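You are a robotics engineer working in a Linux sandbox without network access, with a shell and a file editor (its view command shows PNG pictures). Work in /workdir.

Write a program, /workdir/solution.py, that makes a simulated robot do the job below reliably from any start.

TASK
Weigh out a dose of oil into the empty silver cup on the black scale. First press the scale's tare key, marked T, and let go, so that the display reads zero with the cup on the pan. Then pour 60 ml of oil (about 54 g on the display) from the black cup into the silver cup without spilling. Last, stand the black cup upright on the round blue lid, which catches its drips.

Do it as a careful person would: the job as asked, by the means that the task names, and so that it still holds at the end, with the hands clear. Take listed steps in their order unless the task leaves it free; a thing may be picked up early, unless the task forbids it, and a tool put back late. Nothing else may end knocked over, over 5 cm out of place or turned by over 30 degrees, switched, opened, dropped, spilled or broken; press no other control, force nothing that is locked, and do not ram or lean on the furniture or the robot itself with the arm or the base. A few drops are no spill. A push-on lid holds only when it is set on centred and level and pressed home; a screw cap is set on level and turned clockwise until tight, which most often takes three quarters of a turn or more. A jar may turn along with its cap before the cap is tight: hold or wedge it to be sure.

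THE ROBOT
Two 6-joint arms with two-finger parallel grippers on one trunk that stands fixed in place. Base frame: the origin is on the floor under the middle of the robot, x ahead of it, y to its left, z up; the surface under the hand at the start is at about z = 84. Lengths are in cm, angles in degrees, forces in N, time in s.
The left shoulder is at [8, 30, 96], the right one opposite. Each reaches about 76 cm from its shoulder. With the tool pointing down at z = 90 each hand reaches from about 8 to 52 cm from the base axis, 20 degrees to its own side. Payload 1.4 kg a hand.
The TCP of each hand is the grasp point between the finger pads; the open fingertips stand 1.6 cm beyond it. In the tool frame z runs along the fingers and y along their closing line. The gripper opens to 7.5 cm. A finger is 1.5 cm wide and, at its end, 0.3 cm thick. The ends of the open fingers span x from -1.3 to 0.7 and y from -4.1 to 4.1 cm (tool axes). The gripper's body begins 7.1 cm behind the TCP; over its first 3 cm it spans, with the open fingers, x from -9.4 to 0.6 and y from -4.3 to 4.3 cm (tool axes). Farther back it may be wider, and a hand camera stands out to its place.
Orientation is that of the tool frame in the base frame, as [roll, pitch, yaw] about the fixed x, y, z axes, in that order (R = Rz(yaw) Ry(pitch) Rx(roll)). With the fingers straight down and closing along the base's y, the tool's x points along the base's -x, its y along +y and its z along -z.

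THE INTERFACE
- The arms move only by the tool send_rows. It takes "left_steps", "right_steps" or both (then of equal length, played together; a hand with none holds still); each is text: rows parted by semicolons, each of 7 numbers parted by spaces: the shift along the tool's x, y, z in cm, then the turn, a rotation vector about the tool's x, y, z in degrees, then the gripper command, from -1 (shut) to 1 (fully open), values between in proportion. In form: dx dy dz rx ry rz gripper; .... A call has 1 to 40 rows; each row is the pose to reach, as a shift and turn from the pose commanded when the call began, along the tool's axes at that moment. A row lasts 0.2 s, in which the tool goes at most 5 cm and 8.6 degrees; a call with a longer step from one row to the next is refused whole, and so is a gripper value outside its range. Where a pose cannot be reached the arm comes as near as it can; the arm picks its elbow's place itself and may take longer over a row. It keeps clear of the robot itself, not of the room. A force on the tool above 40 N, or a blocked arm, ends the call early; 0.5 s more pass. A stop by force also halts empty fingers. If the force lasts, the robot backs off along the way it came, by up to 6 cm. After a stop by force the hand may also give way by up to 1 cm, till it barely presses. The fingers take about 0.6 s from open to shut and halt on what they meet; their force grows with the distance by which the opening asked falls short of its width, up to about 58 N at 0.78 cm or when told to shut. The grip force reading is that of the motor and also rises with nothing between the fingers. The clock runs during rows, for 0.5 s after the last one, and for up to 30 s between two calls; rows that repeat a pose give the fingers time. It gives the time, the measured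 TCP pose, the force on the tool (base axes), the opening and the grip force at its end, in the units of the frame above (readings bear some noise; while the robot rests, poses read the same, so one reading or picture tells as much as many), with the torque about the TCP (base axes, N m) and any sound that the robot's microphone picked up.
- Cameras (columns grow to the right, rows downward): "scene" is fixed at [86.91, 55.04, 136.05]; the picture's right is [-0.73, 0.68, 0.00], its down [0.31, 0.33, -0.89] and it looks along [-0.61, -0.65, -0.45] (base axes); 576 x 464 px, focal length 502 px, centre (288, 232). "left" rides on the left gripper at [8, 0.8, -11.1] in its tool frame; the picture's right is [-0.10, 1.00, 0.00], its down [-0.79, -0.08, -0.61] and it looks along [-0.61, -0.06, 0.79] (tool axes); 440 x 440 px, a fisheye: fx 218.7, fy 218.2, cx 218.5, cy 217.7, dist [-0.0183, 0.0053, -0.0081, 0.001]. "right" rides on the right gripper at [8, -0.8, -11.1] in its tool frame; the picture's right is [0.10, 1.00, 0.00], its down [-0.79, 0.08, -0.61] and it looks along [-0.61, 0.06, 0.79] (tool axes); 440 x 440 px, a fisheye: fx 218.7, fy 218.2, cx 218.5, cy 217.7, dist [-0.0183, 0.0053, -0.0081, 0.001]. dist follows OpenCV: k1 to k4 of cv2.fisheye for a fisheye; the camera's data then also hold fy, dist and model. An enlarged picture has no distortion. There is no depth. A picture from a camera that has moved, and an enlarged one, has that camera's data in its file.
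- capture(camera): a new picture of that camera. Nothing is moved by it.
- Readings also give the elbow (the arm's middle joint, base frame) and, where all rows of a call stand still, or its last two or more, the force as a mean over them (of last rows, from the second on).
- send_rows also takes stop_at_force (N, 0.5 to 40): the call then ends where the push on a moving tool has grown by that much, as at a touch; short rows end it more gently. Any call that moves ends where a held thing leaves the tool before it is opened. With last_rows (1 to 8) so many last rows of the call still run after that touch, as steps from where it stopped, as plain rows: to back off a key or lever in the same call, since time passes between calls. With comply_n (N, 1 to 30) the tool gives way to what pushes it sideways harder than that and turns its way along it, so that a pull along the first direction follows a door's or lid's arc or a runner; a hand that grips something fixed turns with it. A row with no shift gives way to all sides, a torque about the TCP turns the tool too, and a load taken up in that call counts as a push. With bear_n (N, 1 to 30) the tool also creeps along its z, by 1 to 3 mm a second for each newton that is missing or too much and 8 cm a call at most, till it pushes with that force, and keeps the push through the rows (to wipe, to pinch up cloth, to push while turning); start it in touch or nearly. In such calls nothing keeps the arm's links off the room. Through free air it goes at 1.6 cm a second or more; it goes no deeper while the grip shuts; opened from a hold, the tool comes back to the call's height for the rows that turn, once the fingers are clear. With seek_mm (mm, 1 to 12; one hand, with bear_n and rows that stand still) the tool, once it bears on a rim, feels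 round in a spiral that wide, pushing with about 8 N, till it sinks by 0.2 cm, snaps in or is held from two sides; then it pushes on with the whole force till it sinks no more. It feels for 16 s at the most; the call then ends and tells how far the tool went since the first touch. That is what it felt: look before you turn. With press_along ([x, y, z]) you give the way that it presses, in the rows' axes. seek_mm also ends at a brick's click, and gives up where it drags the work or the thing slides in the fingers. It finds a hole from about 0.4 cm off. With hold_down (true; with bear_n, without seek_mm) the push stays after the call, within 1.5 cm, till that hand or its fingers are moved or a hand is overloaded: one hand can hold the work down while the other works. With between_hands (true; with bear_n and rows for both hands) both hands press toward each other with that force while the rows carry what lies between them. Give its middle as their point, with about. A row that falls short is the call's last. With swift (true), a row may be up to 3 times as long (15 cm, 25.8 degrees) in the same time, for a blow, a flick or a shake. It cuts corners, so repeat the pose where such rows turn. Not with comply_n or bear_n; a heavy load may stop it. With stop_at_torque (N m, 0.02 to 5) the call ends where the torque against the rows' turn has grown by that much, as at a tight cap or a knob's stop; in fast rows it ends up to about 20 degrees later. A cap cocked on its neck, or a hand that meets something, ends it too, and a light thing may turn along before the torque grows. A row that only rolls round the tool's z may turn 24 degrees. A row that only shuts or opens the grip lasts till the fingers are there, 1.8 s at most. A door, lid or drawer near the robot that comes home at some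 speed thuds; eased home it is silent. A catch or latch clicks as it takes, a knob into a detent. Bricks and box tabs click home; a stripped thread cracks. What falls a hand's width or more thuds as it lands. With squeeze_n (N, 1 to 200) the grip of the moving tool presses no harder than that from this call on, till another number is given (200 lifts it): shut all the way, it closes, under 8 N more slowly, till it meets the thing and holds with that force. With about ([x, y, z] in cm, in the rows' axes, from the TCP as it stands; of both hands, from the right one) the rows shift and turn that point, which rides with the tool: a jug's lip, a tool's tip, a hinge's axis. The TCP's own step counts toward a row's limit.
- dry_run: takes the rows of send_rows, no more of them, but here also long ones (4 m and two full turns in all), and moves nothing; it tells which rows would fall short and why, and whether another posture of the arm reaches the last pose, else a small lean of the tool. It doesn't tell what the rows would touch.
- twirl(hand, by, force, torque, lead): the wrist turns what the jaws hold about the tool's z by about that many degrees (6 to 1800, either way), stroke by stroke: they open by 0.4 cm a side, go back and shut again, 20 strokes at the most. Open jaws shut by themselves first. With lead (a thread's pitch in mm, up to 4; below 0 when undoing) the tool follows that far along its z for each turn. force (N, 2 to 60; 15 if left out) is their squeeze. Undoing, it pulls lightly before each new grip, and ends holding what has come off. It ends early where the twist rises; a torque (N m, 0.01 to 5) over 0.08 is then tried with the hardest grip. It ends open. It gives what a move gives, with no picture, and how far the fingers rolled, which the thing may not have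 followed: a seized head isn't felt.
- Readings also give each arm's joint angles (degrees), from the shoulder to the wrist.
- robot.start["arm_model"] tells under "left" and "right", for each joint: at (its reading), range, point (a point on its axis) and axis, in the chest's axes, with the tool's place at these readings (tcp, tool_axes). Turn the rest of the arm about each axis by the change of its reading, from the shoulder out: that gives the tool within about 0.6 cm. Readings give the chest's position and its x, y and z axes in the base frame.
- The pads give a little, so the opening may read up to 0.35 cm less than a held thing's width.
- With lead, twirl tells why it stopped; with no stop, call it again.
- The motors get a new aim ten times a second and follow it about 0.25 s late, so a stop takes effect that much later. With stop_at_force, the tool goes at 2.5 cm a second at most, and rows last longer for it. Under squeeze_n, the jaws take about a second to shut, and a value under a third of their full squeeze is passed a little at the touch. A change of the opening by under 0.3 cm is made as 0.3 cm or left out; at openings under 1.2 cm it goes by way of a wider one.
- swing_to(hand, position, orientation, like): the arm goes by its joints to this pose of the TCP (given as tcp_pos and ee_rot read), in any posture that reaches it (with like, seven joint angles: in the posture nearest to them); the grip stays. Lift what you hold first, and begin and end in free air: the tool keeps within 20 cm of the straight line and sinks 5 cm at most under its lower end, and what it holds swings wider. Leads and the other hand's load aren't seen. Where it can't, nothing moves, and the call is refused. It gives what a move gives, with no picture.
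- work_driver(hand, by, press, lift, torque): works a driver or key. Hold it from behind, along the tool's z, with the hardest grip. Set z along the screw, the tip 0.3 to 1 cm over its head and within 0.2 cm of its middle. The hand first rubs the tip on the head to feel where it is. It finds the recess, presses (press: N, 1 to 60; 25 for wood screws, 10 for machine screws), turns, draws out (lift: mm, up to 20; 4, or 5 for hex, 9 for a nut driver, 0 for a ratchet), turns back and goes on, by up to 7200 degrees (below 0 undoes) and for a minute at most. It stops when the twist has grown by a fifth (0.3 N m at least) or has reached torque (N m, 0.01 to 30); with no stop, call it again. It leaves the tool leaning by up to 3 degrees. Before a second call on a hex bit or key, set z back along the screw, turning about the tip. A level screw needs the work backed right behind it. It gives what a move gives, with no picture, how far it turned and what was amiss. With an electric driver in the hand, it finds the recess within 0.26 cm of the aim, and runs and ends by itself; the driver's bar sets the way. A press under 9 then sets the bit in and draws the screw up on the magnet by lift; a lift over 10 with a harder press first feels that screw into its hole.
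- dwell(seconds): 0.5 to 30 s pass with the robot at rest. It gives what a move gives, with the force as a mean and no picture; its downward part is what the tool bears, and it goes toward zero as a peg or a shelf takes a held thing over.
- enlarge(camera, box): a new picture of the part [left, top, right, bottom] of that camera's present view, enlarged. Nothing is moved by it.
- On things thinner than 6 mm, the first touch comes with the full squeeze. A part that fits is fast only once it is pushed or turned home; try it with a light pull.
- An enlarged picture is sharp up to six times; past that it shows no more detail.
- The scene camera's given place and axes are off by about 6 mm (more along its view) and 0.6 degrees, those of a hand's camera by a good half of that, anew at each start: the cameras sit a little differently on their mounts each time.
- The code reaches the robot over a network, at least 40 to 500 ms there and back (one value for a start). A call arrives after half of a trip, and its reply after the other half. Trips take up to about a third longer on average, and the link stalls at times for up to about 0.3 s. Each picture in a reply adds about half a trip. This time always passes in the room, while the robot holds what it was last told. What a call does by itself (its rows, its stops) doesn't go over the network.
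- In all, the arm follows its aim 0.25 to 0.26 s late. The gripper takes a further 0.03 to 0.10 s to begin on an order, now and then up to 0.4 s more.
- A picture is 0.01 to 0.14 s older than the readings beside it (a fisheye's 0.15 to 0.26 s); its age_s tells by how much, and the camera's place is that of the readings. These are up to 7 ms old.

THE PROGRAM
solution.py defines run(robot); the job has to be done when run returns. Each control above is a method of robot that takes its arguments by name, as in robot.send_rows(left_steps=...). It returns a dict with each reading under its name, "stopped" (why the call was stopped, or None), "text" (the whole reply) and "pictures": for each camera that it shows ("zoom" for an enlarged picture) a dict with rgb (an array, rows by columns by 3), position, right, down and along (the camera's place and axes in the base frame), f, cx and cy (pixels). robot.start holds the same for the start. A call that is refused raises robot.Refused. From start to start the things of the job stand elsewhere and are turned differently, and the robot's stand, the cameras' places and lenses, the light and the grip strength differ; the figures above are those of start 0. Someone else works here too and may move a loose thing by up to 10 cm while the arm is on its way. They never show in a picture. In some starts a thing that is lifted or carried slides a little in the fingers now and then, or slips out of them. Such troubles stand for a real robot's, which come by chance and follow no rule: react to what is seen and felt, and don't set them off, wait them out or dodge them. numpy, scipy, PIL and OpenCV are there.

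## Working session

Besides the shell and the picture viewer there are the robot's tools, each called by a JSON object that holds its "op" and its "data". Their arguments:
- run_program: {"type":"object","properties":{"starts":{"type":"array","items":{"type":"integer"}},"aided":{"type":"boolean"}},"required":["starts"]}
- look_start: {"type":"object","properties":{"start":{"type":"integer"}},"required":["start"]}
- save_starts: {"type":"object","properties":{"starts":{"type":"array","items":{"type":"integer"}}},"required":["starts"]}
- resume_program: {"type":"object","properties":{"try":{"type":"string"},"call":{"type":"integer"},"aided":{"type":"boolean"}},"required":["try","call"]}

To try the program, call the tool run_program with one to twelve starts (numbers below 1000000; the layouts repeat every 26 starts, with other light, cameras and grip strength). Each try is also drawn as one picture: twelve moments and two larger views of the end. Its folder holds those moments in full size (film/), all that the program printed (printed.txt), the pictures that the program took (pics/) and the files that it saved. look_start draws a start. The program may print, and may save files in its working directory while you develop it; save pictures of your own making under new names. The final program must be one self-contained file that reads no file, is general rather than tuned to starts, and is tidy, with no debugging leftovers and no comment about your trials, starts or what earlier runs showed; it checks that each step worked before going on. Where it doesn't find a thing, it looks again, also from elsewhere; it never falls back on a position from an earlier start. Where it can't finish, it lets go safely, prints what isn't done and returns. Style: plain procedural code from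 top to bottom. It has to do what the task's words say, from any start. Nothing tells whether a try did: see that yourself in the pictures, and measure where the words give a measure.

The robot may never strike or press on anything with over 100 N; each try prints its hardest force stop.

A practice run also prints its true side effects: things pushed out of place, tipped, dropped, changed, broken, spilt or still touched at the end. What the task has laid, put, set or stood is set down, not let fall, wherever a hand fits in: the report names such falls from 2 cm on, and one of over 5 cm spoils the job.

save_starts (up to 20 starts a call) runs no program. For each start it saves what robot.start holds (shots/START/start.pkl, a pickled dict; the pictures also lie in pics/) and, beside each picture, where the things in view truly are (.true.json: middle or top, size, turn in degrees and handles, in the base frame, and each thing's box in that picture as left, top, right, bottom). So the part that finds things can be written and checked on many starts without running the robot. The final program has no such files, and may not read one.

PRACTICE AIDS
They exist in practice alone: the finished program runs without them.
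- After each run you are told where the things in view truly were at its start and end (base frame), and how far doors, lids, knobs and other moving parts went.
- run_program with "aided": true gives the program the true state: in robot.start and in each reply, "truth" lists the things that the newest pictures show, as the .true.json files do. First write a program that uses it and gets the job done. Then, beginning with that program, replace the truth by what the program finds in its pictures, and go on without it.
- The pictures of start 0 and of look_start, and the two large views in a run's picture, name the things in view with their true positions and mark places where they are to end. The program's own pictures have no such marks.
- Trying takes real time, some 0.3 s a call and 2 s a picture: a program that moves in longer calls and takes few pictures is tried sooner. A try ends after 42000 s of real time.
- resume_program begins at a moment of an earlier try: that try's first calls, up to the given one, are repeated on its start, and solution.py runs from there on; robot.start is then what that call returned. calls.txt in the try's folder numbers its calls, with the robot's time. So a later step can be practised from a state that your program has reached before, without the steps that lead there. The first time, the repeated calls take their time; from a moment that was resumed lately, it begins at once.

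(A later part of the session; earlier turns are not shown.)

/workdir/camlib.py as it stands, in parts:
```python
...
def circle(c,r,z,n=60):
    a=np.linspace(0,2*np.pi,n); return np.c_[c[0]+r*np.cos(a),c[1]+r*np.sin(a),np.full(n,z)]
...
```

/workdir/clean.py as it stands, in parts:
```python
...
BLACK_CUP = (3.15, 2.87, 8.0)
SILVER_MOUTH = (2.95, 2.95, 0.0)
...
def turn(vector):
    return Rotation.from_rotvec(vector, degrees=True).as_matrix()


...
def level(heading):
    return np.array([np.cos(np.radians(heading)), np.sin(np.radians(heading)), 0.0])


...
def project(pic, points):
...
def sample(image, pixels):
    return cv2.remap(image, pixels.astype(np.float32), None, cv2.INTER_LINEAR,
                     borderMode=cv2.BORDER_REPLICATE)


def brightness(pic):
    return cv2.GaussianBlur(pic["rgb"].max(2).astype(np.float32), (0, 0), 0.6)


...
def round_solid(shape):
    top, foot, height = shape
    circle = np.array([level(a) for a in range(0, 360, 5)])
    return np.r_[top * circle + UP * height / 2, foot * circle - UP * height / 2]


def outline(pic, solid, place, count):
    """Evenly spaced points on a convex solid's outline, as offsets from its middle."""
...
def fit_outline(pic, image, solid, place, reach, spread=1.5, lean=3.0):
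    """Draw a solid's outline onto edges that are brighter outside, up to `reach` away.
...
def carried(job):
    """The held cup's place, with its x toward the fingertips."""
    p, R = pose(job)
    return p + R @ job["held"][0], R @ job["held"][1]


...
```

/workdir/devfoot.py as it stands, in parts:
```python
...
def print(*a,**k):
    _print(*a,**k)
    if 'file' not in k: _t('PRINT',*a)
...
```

{"op": "run_program", "data": {"starts": [6,8,9,10,11,12,14,15], "aided": true}}

```text
start 6: the program ran to its end; ended at 183 s after 182 calls; force stops 0; side effects: none; picture: runs/013_start6/film.png
truly, at the start (base frame, cm): kitchen scale tare button middle [49.4, -17.5, 85.9], slid to -0.0 (shut 0.0, open 0.2); drip cup middle [42.1, 4.8, 88.0], turned 28.0 degrees; oil cup middle [59.8, -12.0, 89.3], turned 0.0 degrees; grease tub lid middle [65.0, 9.0, 84.6], turned 0.0 degrees; drill chart middle [49.0, 20.0, 84.0], its own corners [[42.2, 9.1, 84.0], [56.9, 9.9, 84.0], [55.8, 30.9, 84.0], [41.1, 30.1, 84.0]], 100% lying open; inspection bench middle drawer middle [55.0, 30.0, 68.2], slid to 0.0 (shut 0.0, open 38.0); counting scale middle [58.0, -12.0, 84.9], turned -90.0 degrees; route card pasted on hardboard middle [65.0, -36.0, 84.2], turned -86.0 degrees; inspection bench right drawer middle [55.0, -17.0, 68.2], slid to 0.0 (shut 0.0, open 38.0); route card pasted on hardboard middle [65.0, -52.0, 84.2], turned -86.0 degrees; clutch tester lever middle [71.0, 18.6, 95.4], turned to -0.0 degrees (shut 0.0, open 70.0); test report middle [49.5, -63.0, 84.0], its own corners [[41.7, -73.2, 84.0], [56.5, -73.8, 84.0], [57.3, -52.8, 84.0], [42.5, -52.2, 84.0]], 100% lying open; rubber stamp middle [80.0, -36.0, 87.9], turned -90.0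 degrees
truly, at the end (base frame, cm): kitchen scale tare button middle [49.4, -17.5, 85.9], slid to -0.0 (shut 0.0, open 0.2); drip cup middle [65.0, 8.8, 89.2], turned 17.0 degrees; oil cup middle [59.8, -12.0, 89.3], turned 0.0 degrees; grease tub lid middle [65.0, 9.0, 84.6], turned 0.0 degrees; drill chart middle [49.0, 20.0, 84.0], its own corners [[42.2, 9.1, 84.0], [56.9, 9.9, 84.0], [55.8, 30.9, 84.0], [41.1, 30.1, 84.0]], 100% lying open; counting scale middle [58.0, -12.0, 84.9], turned -90.0 degrees; clutch tester lever middle [71.0, 18.6, 95.4], turned to -0.0 degrees (shut 0.0, open 70.0); inspection bench middle drawer middle [55.0, 30.0, 68.2], slid to 0.0 (shut 0.0, open 38.0); route card pasted on hardboard middle [65.0, -36.0, 84.2], turned -86.0 degrees
truly, parts that move: kitchen scale tare button slides from 0 (shut) to 2 (open) mm: -0 at the start, -0 to -0 on the way, -0 at the end; inspection bench middle drawer slides from 0 (shut) to 380 (open) mm: 0 at the start, 0 to 0 on the way, 0 at the end; inspection bench right drawer slides from 0 (shut) to 380 (open) mm: 0 at the start, 0 to 0 on the way, 0 at the end; clutch tester lever turns from 0 (shut) to 70 (open) degrees: -0 at the start, -0 to -0 on the way, -0 at the end
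The display reads 54 g.
Done.

start 8: the program ran to its end; ended at 273 s after 216 calls; force stops 0; side effects: none; picture: runs/013_start8/film.png
truly, at the start (base frame, cm): kitchen scale tare button middle [49.4, -22.5, 85.9], slid to -0.0 (shut 0.0, open 0.2); drip cup middle [52.6, -2.2, 88.0], turned -7.0 degrees; oil cup middle [59.8, -17.0, 89.3], turned 0.0 degrees; grease tub lid middle [65.0, 4.0, 84.6], turned 0.0 degrees; drill chart middle [49.0, 15.0, 84.0], its own corners [[42.2, 4.1, 84.0], [56.9, 4.9, 84.0], [55.8, 25.9, 84.0], [41.1, 25.1, 84.0]], 100% lying open; counting scale middle [58.0, -17.0, 84.9], turned -90.0 degrees; inspection bench middle drawer middle [55.0, 25.0, 68.2], slid to 0.0 (shut 0.0, open 38.0); inspection bench right drawer middle [55.0, -22.0, 68.2], slid to 0.0 (shut 0.0, open 38.0); route card pasted on hardboard middle [65.0, -41.0, 84.2], turned -86.0 degrees; clutch tester lever middle [71.0, 13.6, 95.4], turned to -0.0 degrees (shut 0.0, open 70.0); route card pasted on hardboard middle [65.0, -57.0, 84.2], turned -86.0 degrees; test report middle [49.5, -68.0, 84.0], its own corners [[41.7, -78.2, 84.0], [56.5, -78.8, 84.0], [57.3, -57.8, 84.0], [42.5, -57.2, 84.0]], 100% lying open; rubber stamp middle [80.0, -41.0, 87.9], turned -90.0 degrees; flange nut middle [83.2, -23.0, 85.2], turned -79.0 degrees
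truly, at the end (base frame, cm): kitchen scale tare button middle [49.4, -22.5, 85.9], slid to -0.0 (shut 0.0, open 0.2); drip cup middle [65.1, 4.2, 89.2], turned -11.0 degrees; oil cup middle [59.8, -17.0, 89.3], turned 0.0 degrees; grease tub lid middle [65.0, 4.0, 84.6], turned 0.0 degrees; drill chart middle [49.0, 15.0, 84.0], its own corners [[42.2, 4.1, 84.0], [56.9, 4.9, 84.0], [55.8, 25.9, 84.0], [41.1, 25.1, 84.0]], 100% lying open; counting scale middle [58.0, -17.0, 84.9], turned -90.0 degrees; clutch tester lever middle [71.0, 13.6, 95.4], turned to -0.0 degrees (shut 0.0, open 70.0); inspection bench middle drawer middle [55.0, 25.0, 68.2], slid to 0.0 (shut 0.0, open 38.0)
truly, parts that move: kitchen scale tare button slides from 0 (shut) to 2 (open) mm: -0 at the start, -0 to -0 on the way, -0 at the end; inspection bench middle drawer slides from 0 (shut) to 380 (open) mm: 0 at the start, 0 to 0 on the way, 0 at the end; inspection bench right drawer slides from 0 (shut) to 380 (open) mm: 0 at the start, 0 to 0 on the way, 0 at the end; clutch tester lever turns from 0 (shut) to 70 (open) degrees: -0 at the start, -0 to -0 on the way, -0 at the end
pour: the silver cup is no longer under the lip
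pour: the silver cup is no longer under the lip
The display reads 55 g.
Done.

start 9: the program ran to its end; ended at 238 s after 185 calls; force stops 0; side effects: none; picture: runs/013_start9/film.png
truly, at the start (base frame, cm): kitchen scale tare button middle [49.4, -22.5, 85.9], slid to -0.0 (shut 0.0, open 0.2); drip cup middle [50.8, -2.9, 88.0], turned 145.0 degrees; oil cup middle [59.8, -17.0, 89.3], turned 0.0 degrees; grease tub lid middle [65.0, 4.0, 84.6], turned 0.0 degrees; drill chart middle [49.0, 15.0, 84.0], its own corners [[42.2, 4.1, 84.0], [56.9, 4.9, 84.0], [55.8, 25.9, 84.0], [41.1, 25.1, 84.0]], 100% lying open; counting scale middle [58.0, -17.0, 84.9], turned -90.0 degrees; inspection bench middle drawer middle [55.0, 25.0, 68.2], slid to 0.0 (shut 0.0, open 38.0); inspection bench right drawer middle [55.0, -22.0, 68.2], slid to 0.0 (shut 0.0, open 38.0); route card pasted on hardboard middle [65.0, -41.0, 84.2], turned -86.0 degrees; clutch tester lever middle [71.0, 13.6, 95.4], turned to -0.0 degrees (shut 0.0, open 70.0); route card pasted on hardboard middle [65.0, -57.0, 84.2], turned -86.0 degrees; test report middle [49.5, -68.0, 84.0], its own corners [[41.7, -78.2, 84.0], [56.5, -78.8, 84.0], [57.3, -57.8, 84.0], [42.5, -57.2, 84.0]], 100% lying open; rubber stamp middle [80.0, -41.0, 87.9], turned -90.0 degrees; short gas spring middle [48.0, 71.0, 87.0], turned -90.0 degrees; flange nut middle [83.2, -23.0, 85.2], turned -79.0 degrees
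truly, at the end (base frame, cm): kitchen scale tare button middle [49.4, -22.5, 85.9], slid to -0.0 (shut 0.0, open 0.2); drip cup middle [65.1, 4.5, 89.2], turned 141.0 degrees; oil cup middle [59.8, -17.0, 89.3], turned 0.0 degrees; grease tub lid middle [65.0, 4.0, 84.6], turned 0.0 degrees; drill chart middle [49.0, 15.0, 84.0], its own corners [[42.2, 4.1, 84.0], [56.9, 4.9, 84.0], [55.8, 25.9, 84.0], [41.1, 25.1, 84.0]], 100% lying open; counting scale middle [58.0, -17.0, 84.9], turned -90.0 degrees; clutch tester lever middle [71.0, 13.6, 95.4], turned to -0.0 degrees (shut 0.0, open 70.0); inspection bench middle drawer middle [55.0, 25.0, 68.2], slid to 0.0 (shut 0.0, open 38.0)
truly, parts that move: kitchen scale tare button slides from 0 (shut) to 2 (open) mm: -0 at the start, -0 to -0 on the way, -0 at the end; inspection bench middle drawer slides from 0 (shut) to 380 (open) mm: 0 at the start, 0 to 0 on the way, 0 at the end; inspection bench right drawer slides from 0 (shut) to 380 (open) mm: 0 at the start, 0 to 0 on the way, 0 at the end; clutch tester lever turns from 0 (shut) to 70 (open) degrees: -0 at the start, -0 to -0 on the way, -0 at the end
The display reads 55 g.
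Done.

start 10: the program ran to its end; ended at 199 s after 186 calls; force stops 0; side effects: none; picture: runs/013_start10/film.png
truly, at the start (base frame, cm): kitchen scale tare button middle [44.4, -22.5, 85.9], slid to -0.0 (shut 0.0, open 0.2); drip cup middle [45.4, -0.4, 88.0], turned -59.0 degrees; oil cup middle [54.8, -17.0, 89.3], turned 0.0 degrees; grease tub lid middle [60.0, 4.0, 84.6], turned 0.0 degrees; drill chart middle [44.0, 15.0, 84.0], its own corners [[37.2, 4.1, 84.0], [51.9, 4.9, 84.0], [50.8, 25.9, 84.0], [36.1, 25.1, 84.0]], 100% lying open; counting scale middle [53.0, -17.0, 84.9], turned -90.0 degrees; route card pasted on hardboard middle [60.0, -41.0, 84.2], turned -86.0 degrees; inspection bench middle drawer middle [50.0, 25.0, 68.2], slid to 0.0 (shut 0.0, open 38.0); inspection bench right drawer middle [50.0, -22.0, 68.2], slid to 0.0 (shut 0.0, open 38.0); clutch tester lever middle [66.0, 13.6, 95.4], turned to -0.0 degrees (shut 0.0, open 70.0); route card pasted on hardboard middle [60.0, -57.0, 84.2], turned -86.0 degrees; rubber stamp middle [75.0, -41.0, 87.9], turned -90.0 degrees; test report middle [44.5, -68.0, 84.0], its own corners [[36.7, -78.2, 84.0], [51.5, -78.8, 84.0], [52.3, -57.8, 84.0], [37.5, -57.2, 84.0]], 100% lying open; flange nut middle [78.2, -23.0, 85.2], turned -79.0 degrees; flange nut middle [78.2, -17.0, 85.2], turned -87.0 degrees; short gas spring middle [43.0, 71.0, 87.0], turned -90.0 degrees
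truly, at the end (base frame, cm): kitchen scale tare button middle [44.4, -22.5, 85.9], slid to -0.0 (shut 0.0, open 0.2); drip cup middle [60.4, 4.1, 89.2], turned -67.0 degrees; oil cup middle [54.8, -17.0, 89.3], turned 0.0 degrees; grease tub lid middle [60.0, 4.0, 84.6], turned 0.0 degrees; drill chart middle [44.0, 15.0, 84.0], its own corners [[37.2, 4.1, 84.0], [51.9, 4.9, 84.0], [50.8, 25.9, 84.0], [36.1, 25.1, 84.0]], 100% lying open; counting scale middle [53.0, -17.0, 84.9], turned -90.0 degrees; clutch tester lever middle [66.0, 13.6, 95.4], turned to -0.0 degrees (shut 0.0, open 70.0); inspection bench middle drawer middle [50.0, 25.0, 68.2], slid to 0.0 (shut 0.0, open 38.0); route card pasted on hardboard middle [60.0, -41.0, 84.2], turned -86.0 degrees
truly, parts that move: kitchen scale tare button slides from 0 (shut) to 2 (open) mm: -0 at the start, -0 to 0.1 on the way, -0 at the end; inspection bench middle drawer slides from 0 (shut) to 380 (open) mm: 0 at the start, 0 to 0 on the way, 0 at the end; inspection bench right drawer slides from 0 (shut) to 380 (open) mm: 0 at the start, 0 to 0 on the way, 0 at the end; clutch tester lever turns from 0 (shut) to 70 (open) degrees: -0 at the start, -0 to -0 on the way, -0 at the end; second short gas spring rod slides from 0 (shut) to 18 (open) mm: -0 at the start, -0 to -0 on the way, -0 at the end
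The display reads 54 g.
Done.

start 11: the program ran to its end; ended at 265 s after 173 calls; force stops 0; side effects: none; picture: runs/013_start11/film.png
truly, at the start (base frame, cm): kitchen scale tare button middle [49.4, -22.5, 85.9], slid to -0.0 (shut 0.0, open 0.2); drip cup middle [50.9, -0.4, 88.0], turned 70.0 degrees; oil cup middle [59.8, -17.0, 89.3], turned 0.0 degrees; grease tub lid middle [65.0, 4.0, 84.6], turned 0.0 degrees; drill chart middle [49.0, 15.0, 84.0], its own corners [[42.2, 4.1, 84.0], [56.9, 4.9, 84.0], [55.8, 25.9, 84.0], [41.1, 25.1, 84.0]], 100% lying open; counting scale middle [58.0, -17.0, 84.9], turned -90.0 degrees; inspection bench middle drawer middle [55.0, 25.0, 68.2], slid to 0.0 (shut 0.0, open 38.0); inspection bench right drawer middle [55.0, -22.0, 68.2], slid to 0.0 (shut 0.0, open 38.0); route card pasted on hardboard middle [65.0, -41.0, 84.2], turned -86.0 degrees; clutch tester lever middle [71.0, 13.6, 95.4], turned to -0.0 degrees (shut 0.0, open 70.0); route card pasted on hardboard middle [65.0, -57.0, 84.2], turned -86.0 degrees; test report middle [49.5, -68.0, 84.0], its own corners [[41.7, -78.2, 84.0], [56.5, -78.8, 84.0], [57.3, -57.8, 84.0], [42.5, -57.2, 84.0]], 100% lying open; rubber stamp middle [80.0, -41.0, 87.9], turned -90.0 degrees; short gas spring middle [48.0, 71.0, 87.0], turned -90.0 degrees; second short gas spring rod middle [48.0, 71.0, 90.5], slid to -0.0 (shut 0.0, open 1.8)
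truly, at the end (base frame, cm): kitchen scale tare button middle [49.4, -22.5, 85.9], slid to -0.0 (shut 0.0, open 0.2); drip cup middle [64.8, 4.2, 89.2], turned 67.0 degrees; oil cup middle [59.8, -17.0, 89.3], turned 0.0 degrees; grease tub lid middle [65.0, 4.0, 84.6], turned 0.0 degrees; drill chart middle [49.0, 15.0, 84.0], its own corners [[42.2, 4.1, 84.0], [56.9, 4.9, 84.0], [55.8, 25.9, 84.0], [41.1, 25.1, 84.0]], 100% lying open; counting scale middle [58.0, -17.0, 84.9], turned -90.0 degrees; clutch tester lever middle [71.0, 13.6, 95.4], turned to -0.0 degrees (shut 0.0, open 70.0); inspection bench middle drawer middle [55.0, 25.0, 68.2], slid to 0.0 (shut 0.0, open 38.0)
truly, parts that move: kitchen scale tare button slides from 0 (shut) to 2 (open) mm: -0 at the start, -0 to -0 on the way, -0 at the end; inspection bench middle drawer slides from 0 (shut) to 380 (open) mm: 0 at the start, 0 to 0 on the way, 0 at the end; inspection bench right drawer slides from 0 (shut) to 380 (open) mm: 0 at the start, 0 to 0 on the way, 0 at the end; clutch tester lever turns from 0 (shut) to 70 (open) degrees: -0 at the start, -0 to -0 on the way, -0 at the end; second short gas spring rod slides from 0 (shut) to 18 (open) mm: -0 at the start, -0 to -0 on the way, -0 at the end
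The display reads 56 g.
Done.

start 12: the program ran to its end; ended at 195 s after 175 calls; force stops 0; side effects: none; picture: runs/013_start12/film.png
truly, at the start (base frame, cm): kitchen scale tare button middle [44.4, -17.5, 85.9], slid to -0.0 (shut 0.0, open 0.2); drip cup middle [36.5, -2.2, 88.0], turned -154.0 degrees; oil cup middle [54.8, -12.0, 89.3], turned 0.0 degrees; grease tub lid middle [60.0, 9.0, 84.6], turned 0.0 degrees; drill chart middle [44.0, 20.0, 84.0], its own corners [[37.2, 9.1, 84.0], [51.9, 9.9, 84.0], [50.8, 30.9, 84.0], [36.1, 30.1, 84.0]], 100% lying open; route card pasted on hardboard middle [60.0, -36.0, 84.2], turned -86.0 degrees; inspection bench middle drawer middle [50.0, 30.0, 68.2], slid to 0.0 (shut 0.0, open 38.0); counting scale middle [53.0, -12.0, 84.9], turned -90.0 degrees; inspection bench right drawer middle [50.0, -17.0, 68.2], slid to 0.0 (shut 0.0, open 38.0); clutch tester lever middle [66.0, 18.6, 95.4], turned to -0.0 degrees (shut 0.0, open 70.0); route card pasted on hardboard middle [60.0, -52.0, 84.2], turned -86.0 degrees; test report middle [44.5, -63.0, 84.0], its own corners [[36.7, -73.2, 84.0], [51.5, -73.8, 84.0], [52.3, -52.8, 84.0], [37.5, -52.2, 84.0]], 100% lying open; rubber stamp middle [75.0, -36.0, 87.9], turned -90.0 degrees; ink pad middle [77.0, -50.0, 84.7], turned -90.0 degrees
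truly, at the end (base frame, cm): kitchen scale tare button middle [44.4, -17.5, 85.9], slid to -0.0 (shut 0.0, open 0.2); drip cup middle [60.1, 9.2, 89.2], turned -159.0 degrees; oil cup middle [54.8, -12.0, 89.3], turned 0.0 degrees; grease tub lid middle [60.0, 9.0, 84.6], turned 0.0 degrees; drill chart middle [44.0, 20.0, 84.0], its own corners [[37.2, 9.1, 84.0], [51.9, 9.9, 84.0], [50.8, 30.9, 84.0], [36.1, 30.1, 84.0]], 100% lying open; counting scale middle [53.0, -12.0, 84.9], turned -90.0 degrees; clutch tester lever middle [66.0, 18.6, 95.4], turned to -0.0 degrees (shut 0.0, open 70.0); inspection bench middle drawer middle [50.0, 30.0, 68.2], slid to 0.0 (shut 0.0, open 38.0); route card pasted on hardboard middle [60.0, -36.0, 84.2], turned -86.0 degrees
truly, parts that move: kitchen scale tare button slides from 0 (shut) to 2 (open) mm: -0 at the start, -0 to -0 on the way, -0 at the end; inspection bench middle drawer slides from 0 (shut) to 380 (open) mm: 0 at the start, 0 to 0 on the way, 0 at the end; inspection bench right drawer slides from 0 (shut) to 380 (open) mm: 0 at the start, 0 to 0 on the way, 0 at the end; clutch tester lever turns from 0 (shut) to 70 (open) degrees: -0 at the start, -0 to -0 on the way, -0 at the end
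The display reads 55 g.
Done.

start 14: the program ran to its end; ended at 231 s after 183 calls; force stops 0; side effects: none; picture: runs/013_start14/film.png
truly, at the start (base frame, cm): kitchen scale tare button middle [49.4, -17.5, 85.9], slid to -0.0 (shut 0.0, open 0.2); drip cup middle [42.2, 2.7, 88.0], turned -93.0 degrees; oil cup middle [59.8, -12.0, 89.3], turned 0.0 degrees; grease tub lid middle [65.0, 9.0, 84.6], turned 0.0 degrees; drill chart middle [49.0, 20.0, 84.0], its own corners [[42.2, 9.1, 84.0], [56.9, 9.9, 84.0], [55.8, 30.9, 84.0], [41.1, 30.1, 84.0]], 100% lying open; inspection bench middle drawer middle [55.0, 30.0, 68.2], slid to 0.0 (shut 0.0, open 38.0); counting scale middle [58.0, -12.0, 84.9], turned -90.0 degrees; route card pasted on hardboard middle [65.0, -36.0, 84.2], turned -86.0 degrees; inspection bench right drawer middle [55.0, -17.0, 68.2], slid to 0.0 (shut 0.0, open 38.0); route card pasted on hardboard middle [65.0, -52.0, 84.2], turned -86.0 degrees; clutch tester lever middle [71.0, 18.6, 95.4], turned to -0.0 degrees (shut 0.0, open 70.0); test report middle [49.5, -63.0, 84.0], its own corners [[41.7, -73.2, 84.0], [56.5, -73.8, 84.0], [57.3, -52.8, 84.0], [42.5, -52.2, 84.0]], 100% lying open; rubber stamp middle [80.0, -36.0, 87.9], turned -90.0 degrees
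truly, at the end (base frame, cm): kitchen scale tare button middle [49.4, -17.5, 85.9], slid to -0.0 (shut 0.0, open 0.2); drip cup middle [65.2, 8.8, 89.2], turned -112.0 degrees; oil cup middle [59.8, -12.0, 89.3], turned 0.0 degrees; grease tub lid middle [65.0, 9.0, 84.6], turned 0.0 degrees; drill chart middle [49.0, 20.0, 84.0], its own corners [[42.2, 9.1, 84.0], [56.9, 9.9, 84.0], [55.8, 30.9, 84.0], [41.1, 30.1, 84.0]], 100% lying open; counting scale middle [58.0, -12.0, 84.9], turned -90.0 degrees; clutch tester lever middle [71.0, 18.6, 95.4], turned to -0.0 degrees (shut 0.0, open 70.0); inspection bench middle drawer middle [55.0, 30.0, 68.2], slid to 0.0 (shut 0.0, open 38.0)
truly, parts that move: kitchen scale tare button slides from 0 (shut) to 2 (open) mm: -0 at the start, -0 to 0.6 on the way, -0 at the end; inspection bench middle drawer slides from 0 (shut) to 380 (open) mm: 0 at the start, 0 to 0 on the way, 0 at the end; inspection bench right drawer slides from 0 (shut) to 380 (open) mm: 0 at the start, 0 to 0 on the way, 0 at the end; clutch tester lever turns from 0 (shut) to 70 (open) degrees: -0 at the start, -0 to -0 on the way, -0 at the end
The display reads 54 g.
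Done.

start 15: the program ran to its end; ended at 213 s after 186 calls; force stops 0; side effects: none; picture: runs/013_start15/film.png
truly, at the start (base frame, cm): kitchen scale tare button middle [39.4, -12.5, 85.9], slid to -0.0 (shut 0.0, open 0.2); drip cup middle [32.4, 8.5, 88.0], turned 173.0 degrees; oil cup middle [49.8, -7.0, 89.3], turned 0.0 degrees; grease tub lid middle [55.0, 14.0, 84.6], turned 0.0 degrees; drill chart middle [39.0, 25.0, 84.0], its own corners [[32.2, 14.1, 84.0], [46.9, 14.9, 84.0], [45.8, 35.9, 84.0], [31.1, 35.1, 84.0]], 100% lying open; route card pasted on hardboard middle [55.0, -31.0, 84.2], turned -86.0 degrees; inspection bench middle drawer middle [45.0, 35.0, 68.2], slid to 0.0 (shut 0.0, open 38.0); clutch tester lever middle [61.0, 23.6, 95.4], turned to -0.0 degrees (shut 0.0, open 70.0); route card pasted on hardboard middle [55.0, -47.0, 84.2], turned -86.0 degrees; counting scale middle [48.0, -7.0, 84.9], turned -90.0 degrees; inspection bench right drawer middle [45.0, -12.0, 68.2], slid to 0.0 (shut 0.0, open 38.0); test report middle [39.5, -58.0, 84.0], its own corners [[31.7, -68.2, 84.0], [46.5, -68.8, 84.0], [47.3, -47.8, 84.0], [32.5, -47.2, 84.0]], 100% lying open; rubber stamp middle [70.0, -31.0, 87.9], turned -90.0 degrees; ink pad middle [72.0, -45.0, 84.7], turned -90.0 degrees; flange nut middle [73.2, -13.0, 85.2], turned -79.0 degrees; flange nut middle [78.8, -13.0, 85.2], turned -78.0 degrees
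truly, at the end (base frame, cm): kitchen scale tare button middle [39.4, -12.5, 85.9], slid to -0.0 (shut 0.0, open 0.2); drip cup middle [55.9, 14.5, 89.2], turned 172.0 degrees; oil cup middle [49.8, -7.0, 89.3], turned 0.0 degrees; grease tub lid middle [55.0, 14.0, 84.6], turned 0.0 degrees; drill chart middle [39.0, 25.0, 84.0], its own corners [[32.2, 14.1, 84.0], [46.9, 14.9, 84.0], [45.8, 35.9, 84.0], [31.1, 35.1, 84.0]], 100% lying open; counting scale middle [48.0, -7.0, 84.9], turned -90.0 degrees; clutch tester lever middle [61.0, 23.6, 95.4], turned to -0.0 degrees (shut 0.0, open 70.0); route card pasted on hardboard middle [55.0, -31.0, 84.2], turned -86.0 degrees; inspection bench middle drawer middle [45.0, 35.0, 68.2], slid to 0.0 (shut 0.0, open 38.0); inspection bench right drawer middle [45.0, -12.0, 68.2], slid to 0.0 (shut 0.0, open 38.0); rubber stamp middle [70.0, -31.0, 87.9], turned -90.0 degrees
truly, parts that move: kitchen scale tare button slides from 0 (shut) to 2 (open) mm: -0 at the start, -0 to -0 on the way, -0 at the end; inspection bench middle drawer slides from 0 (shut) to 380 (open) mm: 0 at the start, 0 to 0 on the way, 0 at the end; clutch tester lever turns from 0 (shut) to 70 (open) degrees: -0 at the start, -0 to -0 on the way, -0 at the end; inspection bench right drawer slides from 0 (shut) to 380 (open) mm: 0 at the start, 0 to 0 on the way, 0 at the end
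The display reads 55 g.
Done.
```

```bash
cd /workdir; python3 rep.py -f 013; grep -n "track\|PRINT\|find mouth" runs/013_start8/trace.txt | head -50
```

```text
013_start10 cup 0.88 mouth 1.00 lid 0.83 follow 0.58 track 0.39 ocr 0.94/0.14 holds 3 stops 1 wide 0 lip -0.3..0.0 side -0.2..0.1 clear 2.2
     |49 5 |52 12 |54.5 20 |57 27,32,33,34,35,36,36 |59.5 38,41,42,43,44,42,42 |61 43,45,46,47,47 |62 48,49,50,50 |62.5 51,51 |63 52,53,53,54 |63.5 54 |27 54,54
013_start11 cup 0.94 mouth 1.00 lid 0.82 follow 0.52 track 0.34 ocr 0.93/0.15 holds 1 stops 1 wide 0 lip -0.2..0.1 side -0.6..-0.3 clear 2.1
     |47 2 |49.5 8 |52 15 |54.5 23 |57 31,34,36,37,35,35 |59.5 38,41,42,42 |61 43,45,46,47,47 |62 49,50,51,51 |62.5 51,53,53 |63 54,55,55 |26.5 56,56
013_start12 cup 0.79 mouth 1.00 lid 0.85 follow 0.51 track 0.30 ocr 0.94/0.14 holds 1 stops 1 wide 0 lip 0.1..0.5 side -0.3..-0.1 clear 1.4
     |49.5 7 |52 13 |54.5 20 |57 28,33,34,35,36,37,37 |59.5 37,40,41,41 |61 43,46,47,48,49,49 |61.5 49,50,50 |62.5 50,51,51 |63 51,52,53,54,54 |26.5 55,55
013_start14 cup 0.87 mouth 1.00 lid 0.81 follow 0.51 track 0.21 ocr 0.94/0.14 holds 2 stops 1 wide 0 lip -0.1..0.1 side -0.7..-0.6 clear 2.0
     |49 4 |51.5 12 |54.5 19 |56.5 27 |57 30 |56.5 32,30,31,31 |59 33,36,37 |59.5 39,39 |61.5 41,45,46,46 |62.5 47,48,48 |63.5 49,50,51,52,52,52,53,53 |64 53,54,54 |26.5 54,54
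013_start15 cup 0.95 mouth 0.92 lid 0.85 follow 0.54 track 0.38 ocr 0.94/0.14 holds 4 stops 1 wide 0 lip 0.1..0.4 side 0.1..0.4 clear 1.8
     |47 3 |50 6 |52 15 |54.5 22 |57 30,34,36,37,38,39,37,37 |59.5 38,40,41,42,43,43 |60.5 44,45,46,47,48,49,49 |61.5 49,50,50 |62 50,51,52 |62.5 52,53,53 |63 53,54,54 |27 55,55
013_start6 cup 0.87 mouth 1.00 lid 0.80 follow 0.52 track 0.35 ocr 0.94/0.15 holds 1 stops 1 wide 0 lip 0.0..0.3 side -0.1..0.1 clear 1.8
     |50 7 |52 13 |54.5 19 |57 27,31,32,33,35,35 |59.5 37,40,41,42,43,43 |61 45,48,49,50,50 |61.5 51,49,49 |62.5 49,50,51,52,52 |63 53,53,53,54,54 |26.5 54,54
013_start8 cup 0.88 mouth 0.89 lid 0.75 follow 0.55 track 0.02 ocr 0.94/0.15 holds 2 stops 1 wide 0 lip 0.2..0.5 side -0.7..-0.3 clear 1.9
     |47 2 |49.5 9 |52 17 |54.5 25,30,31,32,33,33 |57 33,36,37,38,39,39 |59 40,43,44,45,45 |60.5 46,48,49,50,50 |61 50,50 |61.5 51,52,52 |62 53,54,54 |26.5 55,55
013_start9 cup 0.92 mouth 1.00 lid 0.82 follow 0.58 track 0.36 ocr 0.94/0.14 holds 2 stops 1 wide 0 lip -0.3..-0.0 side -1.2..-0.9 clear 2.4
     |50 7 |52 14 |54.5 21 |57 29,32,33,34,34 |59.5 37,41,42,43,41,41 |61.5 43,45,46,47,48,49,49 |62 50,50 |62.5 50,51,51 |63.5 52,53,53,53,54,55,55 |26.5 55,55
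6:   6.9   find mouth r 9 seen 0.92 60.6 -16.1 94.3 | d 1.6 -0.2 0.3 | lean 2.7 1.8 0.0
59:  61.2   find mouth r 4 seen 1.00 59.9 -15.3 93.7 | d -0.7 0.8 -0.6 | lean 5.7 -1.9 -0.0
64:  64.7   find mouth r 4 seen 1.00 60.0 -16.1 93.8 | d 0.1 -0.8 0.1 | lean 5.4 -2.4 -0.0
75:  79.3   track seen 0.02 60.0 -16.1 93.8
78:  88.2 PRINT pour: the silver cup is no longer under the lip
84:  90.8   find mouth r 4 seen 1.00 60.0 -15.4 93.6 | d -0.0 0.7 -0.2 | lean 5.7 -2.2 -0.0
89:  94.0   find mouth r 4 seen 0.91 60.2 -16.1 93.6 | d 0.2 -0.7 -0.0 | lean 5.3 -2.7 -0.0
100: 108.5   track seen 0.03 60.2 -16.1 93.6
103: 116.8 PRINT pour: the silver cup is no longer under the lip
108: 119.5   find mouth r 4 seen 1.00 60.0 -15.5 93.7 | d -0.1 0.6 0.0 | lean 5.4 -2.0 -0.0
114: 124.0   find mouth r 4 seen 0.89 60.3 -16.2 93.7 | d 0.3 -0.7 0.0 | lean 5.1 -2.8 0.0
124: 137.6   track seen 0.42 60.6 -16.4 94.1
129: 139.8   track seen 0.58 60.6 -16.4 94.2
134: 142.1   track seen 0.74 60.5 -16.4 94.2
139: 144.4   track seen 0.63 60.4 -16.4 94.2
144: 146.7   track seen 0.57 60.4 -16.5 94.2
149: 149.1   track seen 0.51 60.3 -16.6 94.2
154: 151.5   track seen 0.56 60.3 -16.6 94.2
159: 153.9   track seen 0.61 60.3 -16.6 94.2
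164: 156.3   track seen 0.58 60.2 -16.6 94.2
169: 158.7   track seen 0.62 60.2 -16.6 94.2
174: 161.2   track seen 0.50 60.2 -16.6 94.2
179: 163.6   track seen 0.49 60.1 -16.7 94.1
189: 176.5   track seen 0.47 60.1 -16.7 94.1
199: 189.5   track seen 0.49 60.1 -16.7 94.1
208: 200.3   track seen 0.42 60.0 -16.7 94.1
217: 211.0   track seen 0.40 60.0 -16.8 94.1
223: 215.1   track seen 0.41 60.0 -16.8 94.1
230: 221.2   track seen 0.39 60.0 -16.8 94.1
238: 233.3 PRINT The display reads 55 g.
266: 272.2 PRINT Done.
```

```bash
cd /workdir; sed -n 56,78p runs/013_start8/trace.txt | cut -c1-170; sed -n 112,126p runs/013_start8/trace.txt | cut -c1-170
cat > t8.py <<'E'
import pickle,sys
exec(open('clean.py').read())
L=pickle.load(open('runs/013_start8/log.pkl','rb')); ims=[]
ks=[i for i,e in enumerate(L) if e['who'].startswith('look<tilt_to')][:3]
for k,m in zip(ks,[([60.0,-16.1,93.8],[5.4,-2.4,0]),([60.2,-16.1,93.6],[5.3,-2.7,0]),([60.3,-16.2,93.7],[5.1,-2.8,0])]):
    pic=L[k]['pic']; im=cv2.resize(pic['rgb'],None,fx=3,fy=3,interpolation=cv2.INTER_CUBIC)
    pl=(np.array(m[0]),turn(m[1]))
    for u in project(pic,pl[0]+outline(pic,round_solid(SILVER_MOUTH),pl,40)): cv2.circle(im,tuple(np.int32(u*3+1)),1,(255,0,0),-1)
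    cup=carried({'reading':L[k]['read'],'held':L[k]['held']})
    for u in project(pic,cup[0]+outline(pic,round_solid(BLACK_CUP),cup,60)): cv2.circle(im,tuple(np.int32(u*3+1)),1,(0,255,0),-1)
    c=np.int32(project(pic,pl[0])*3); im=im[max(c[1]-220,0):c[1]+220,max(c[0]-220,0):c[0]+220]; ims.append(cv2.resize(im[::-1,::-1].copy(),(440,440)))
cv2.imwrite('v/a.png',np.hstack(ims)[...,::-1])
E
python3 t8.py
```

```text
  61.2 move r 56.4 -6.9 106.2 | err 0.02 0.04 -0.18 | -0.0 0.2 -0.2 | sag -0.2 -0.0 -0.9 | F -1 -3 -2 | w 6.27 settle<approach<pour
  61.2   pic 14 right look<locate<approach
  61.2   follow 0.7 seen 0.74 d -0.05 -0.01 -0.17 | 0.3 -1.9 -0.2
  61.2   find mouth r 4 seen 1.00 59.9 -15.3 93.7 | d -0.7 0.8 -0.6 | lean 5.7 -1.9 -0.0
  63.2 move r 56.5 -8.0 103.1 | err -0.06 0.27 -1.51 | -1.2 1.4 -0.5 | sag -0.3 0.2 -2.4 | F 6 6 -1 | w 6.27 settle<approach<pour
  64.7 move r 56.5 -8.0 103.1 | err 0.03 -0.00 0.11 | -0.2 -0.4 0.4 | sag -0.2 0.2 -2.3 | F 5 5 -1 | w 6.27 settle<approach<pour
  64.7   pic 15 right look<locate<approach
  64.7   follow 0.7 seen 0.79 d -0.07 -0.01 -0.18 | 0.4 -1.5 -0.2
  64.7   find mouth r 4 seen 1.00 60.0 -16.1 93.8 | d 0.1 -0.8 0.1 | lean 5.4 -2.4 -0.0
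  70.3 move l 46.3 11.6 105.0 | err -0.05 0.33 0.03 | 0.4 -0.3 0.7 | sag 0.1 0.5 -0.4 | F -4 1 -2 | w 6.27 pour
  70.3   pic 16 left look<watch_display<pour
  70.3   find display 50.8 -18.6 84.7 | -0.9 2.5 4.5
  70.3   GRAMS 0 pic 18 0.96 0.77 tilt 5.9
  73.1   GRAMS 0 pic 19 0.96 0.77 tilt 5.9
  78.2 move r 58.1 -13.9 104.4 | err -0.15 -0.17 -0.30 | -0.0 0.6 -0.2 | sag -0.4 -0.0 -2.6 | F 2 1 -3 | w 6.27 settle<pour
  79.3 move r 58.1 -13.9 104.4 | err -0.13 -0.09 -0.14 | 0.1 0.4 -0.3 | sag -0.5 -0.1 -2.8 | F -0 -0 -4 | w 6.27 settle<pour
  79.3   GRAMS 0 pic 20 0.96 0.77 tilt 25.3
  79.3   pic 21 right look<tilt_to<meter_out
  79.3   follow 0.7 seen 0.69 d -0.04 -0.01 -0.23 | 0.5 -0.7 -0.2
  79.3   track seen 0.02 60.0 -16.1 93.8
  83.0 move r 56.2 -9.8 104.6 | err 0.22 -0.03 1.15 | 0.8 -0.9 0.2 | sag -0.3 -0.1 -1.6 | F 1 1 -1 | w 6.27 pour
  88.2 move l 34.0 30.0 106.0 | err 0.22 -0.50 -0.08 | -0.8 0.3 -1.3 | sag 0.3 0.0 -0.5 | F 3 -0 3 | w 6.27 park<pour
  88.2 PRINT pour: the silver cup is no longer under the lip
 124.0   pic 31 right look<locate<approach
 124.0   follow 0.7 seen 0.77 d 0.00 -0.02 0.03 | -0.0 -0.2 0.0
 124.0   find mouth r 4 seen 0.89 60.3 -16.2 93.7 | d 0.3 -0.7 0.0 | lean 5.1 -2.8 0.0
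 129.6 move l 46.3 11.6 105.0 | err -0.22 0.41 0.15 | 0.6 0.0 1.3 | sag 0.1 0.5 -0.4 | F -6 1 -3 | w 6.2 pour
 129.6   pic 32 left look<watch_display<pour
 129.6   find display 50.9 -18.8 84.6 | -1.1 2.7 4.4
 129.6   GRAMS 0 pic 34 0.96 0.77 tilt 6.1
 132.4   GRAMS 0 pic 35 0.97 0.77 tilt 6.0
 137.6 move r 58.6 -14.2 104.3 | err -0.14 0.04 0.07 | -0.1 0.4 -0.3 | sag -0.4 0.1 -2.6 | F -0 1 -4 | w 6.2 settle<pour
 137.6   GRAMS 0 pic 36 0.97 0.78 tilt 25.0
 137.6   pic 37 right look<tilt_to<meter_out
 137.6   follow 0.7 seen 0.65 d -0.02 -0.01 0.05 | -0.1 0.1 -0.4
 137.6   track seen 0.42 60.6 -16.4 94.1
 139.8 move r 59.0 -14.2 103.9 | err -0.22 -0.20 0.65 | 0.3 -0.5 0.3 | sag -0.6 -0.1 -2.0 | F -1 0 -2 | w 6.2 tilt_to<meter_out<pour
 139.8   GRAMS 0 pic 38 0.97 0.78 tilt 27.5
```

View /workdir/v/a.png

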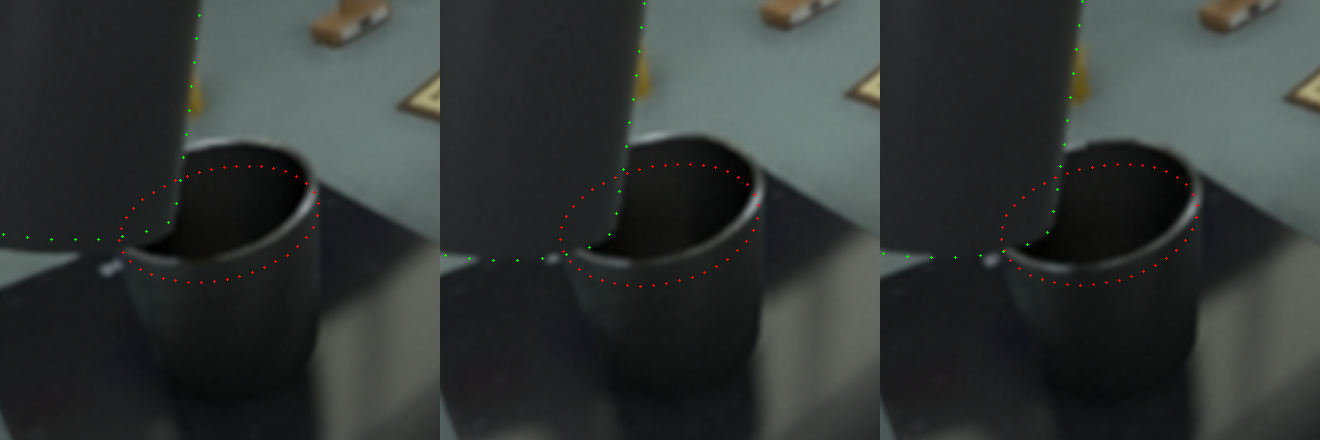

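```bash
cd /workdir; cat > t9.py <<'E'
import pickle,sys,re,glob
exec(open('clean.py').read())
rng=np.random.default_rng(0)
def masked(e):
    pic=e['pic']; image=brightness(pic); cup=carried({'reading':e['read'],'held':e['held']})
    hidden = project(pic, cup[0] + outline(pic, 1.06 * round_solid(BLACK_CUP), cup, 40))
    cv2.fillConvexPoly(image, np.int32(hidden), 0); return image
S=round_solid(SILVER_MOUTH)
for d in sorted(glob.glob('runs/013*')):
    L=pickle.load(open(d+'/log.pkl','rb')); T=open(d+'/trace.txt').read().split('\n')
    place=None;k=None;out=[]
    for l in T:
        m=re.search(r'find mouth.*seen \S+ (.*) \| d.*lean (.*)',l)
        if m: place=(np.array(m.group(1).split(),float),turn(np.array(m.group(2).split(),float))); first=True
        m=re.search(r'pic (\d+) right look<tilt_to',l)
        if m:
            e=L[int(m.group(1))]; im=masked(e)
            a=fit_outline(e['pic'],im,S,place,0.6,0.1,0.5); b=fit_outline(e['pic'],im,S,place,1.5,0.1,0.5); c=fit_outline(e['pic'],im,S,place,1.5,0.25,0.5)
            if first or a[1]<0.36: out.append('%s%.2f/%.2f/%.2f d%.1f,%.1f'%('F' if first else '',a[1],b[1],c[1],np.linalg.norm(b[0][0]-a[0][0]),np.linalg.norm(c[0][0]-a[0][0])))
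            first=False; place=a[0]
    print(d[-7:],out)
E
python3 t9.py
```

```text
start10 ['F0.83/0.83/0.83 d0.0,0.0']
start11 ['F0.82/0.82/0.82 d0.0,0.0', '0.34/0.34/0.34 d0.0,0.0']
start12 ['F0.77/0.77/0.77 d0.0,0.2', '0.30/0.30/0.30 d0.0,0.0', '0.33/0.33/0.33 d0.0,0.0']
start14 ['F0.80/0.78/0.80 d0.0,0.1', '0.32/0.33/0.32 d0.0,0.0', '0.30/0.30/0.30 d0.0,0.0', '0.33/0.34/0.33 d0.0,0.0', '0.27/0.27/0.28 d0.0,0.0', '0.22/0.22/0.22 d0.0,0.0', '0.21/0.21/0.21 d0.0,0.0']
start15 ['F0.79/0.79/0.81 d0.0,0.1']
_start6 ['F0.77/0.77/0.77 d0.0,0.0', '0.35/0.35/0.35 d0.0,0.0']
_start8 ['F0.03/0.61/0.64 d0.7,0.8', 'F0.03/0.39/0.60 d0.7,0.8', 'F0.41/0.42/0.62 d0.0,0.3']
_start9 ['F0.76/0.75/0.75 d0.0,0.1']
```

```bash
cd /workdir; cat > t9.py <<'E'
import pickle,sys,re,glob
exec(open('clean.py').read())
def masked(e):
    pic=e['pic']; image=brightness(pic); cup=carried({'reading':e['read'],'held':e['held']})
    hidden = project(pic, cup[0] + outline(pic, 1.06 * round_solid(BLACK_CUP), cup, 40))
    cv2.fillConvexPoly(image, np.int32(hidden), 0); return image
S=round_solid(SILVER_MOUTH); ims=[]
for d in sorted(glob.glob('runs/01[23]*')):
    L=pickle.load(open(d+'/log.pkl','rb')); T=open(d+'/trace.txt').read().split('\n')
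    place=None;k=None;out=[]
    for l in T:
        m=re.search(r'find mouth.*seen \S+ (.*) \| d.*lean (.*)',l)
        if m: place=(np.array(m.group(1).split(),float),turn(np.array(m.group(2).split(),float))); first=True
        m=re.search(r'pic (\d+) right look<tilt_to',l)
        if m:
            e=L[int(m.group(1))]; im=masked(e); pic=e['pic']
            place,seen=fit_outline(pic,im,S,place,1.5,0.15,0.5)
            vis=np.mean(sample(im,project(pic,place[0]+S@place[1].T)[None])>0)
            off=[fit_outline(pic,im,S,(place[0]+3*level(a),place[1]),1.5,0.15,0.5)[1] for a in (0,90,180,270)]
            out.append((seen,vis,seen/vis,max(off)))
    o=np.array(out); print(d[-7:],'last',np.round(o[-1],2),'min ratio %.2f'%o[:,2].min(),'off max %.2f med %.2f'%(o[:,3].max(),np.median(o[:,3])))
    im=cv2.resize(pic['rgb'],None,fx=2,fy=2,interpolation=cv2.INTER_CUBIC)
    for u in project(pic,place[0]+outline(pic,S,place,30)): cv2.circle(im,tuple(np.int32(u*2+1)),1,(255,0,0),-1)
    c=np.int32(project(pic,place[0])*2); im=im[max(c[1]-120,0):c[1]+120,max(c[0]-120,0):c[0]+120]; im=cv2.resize(im[::-1,::-1].copy(),(240,240)); cv2.putText(im,d[-2:],(3,12),0,0.45,(255,255,0),1); ims.append(im)
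ims.append(ims[0]*0)
cv2.imwrite('v/a.png',np.vstack([np.hstack(ims[i:i+5]) for i in (0,5,10)])[...,::-1])
E
python3 t9.py
```

```text
_start1 last [0.3  0.47 0.63 0.11] min ratio 0.60 off max 0.22 med 0.13
_start2 last [0.31 0.5  0.62 0.08] min ratio 0.62 off max 0.22 med 0.10
_start3 last [0.3  0.49 0.61 0.07] min ratio 0.61 off max 0.21 med 0.15
_start4 last [0.26 0.46 0.57 0.1 ] min ratio 0.56 off max 0.20 med 0.08
start40 last [0.31 0.51 0.61 0.08] min ratio 0.56 off max 0.15 med 0.09
_start5 last [0.38 0.5  0.76 0.06] min ratio 0.74 off max 0.23 med 0.06
start10 last [0.4  0.56 0.72 0.03] min ratio 0.72 off max 0.19 med 0.14
start11 last [0.34 0.5  0.68 0.07] min ratio 0.68 off max 0.18 med 0.13
start12 last [0.33 0.54 0.62 0.05] min ratio 0.57 off max 0.17 med 0.08
start14 last [0.21 0.51 0.41 0.06] min ratio 0.41 off max 0.28 med 0.11
start15 last [0.39 0.53 0.74 0.05] min ratio 0.68 off max 0.26 med 0.05
_start6 last [0.41 0.54 0.75 0.05] min ratio 0.64 off max 0.24 med 0.13
_start8 last [0.39 0.51 0.76 0.08] min ratio 0.75 off max 0.19 med 0.13
_start9 last [0.37 0.54 0.69 0.21] min ratio 0.69 off max 0.21 med 0.14
```

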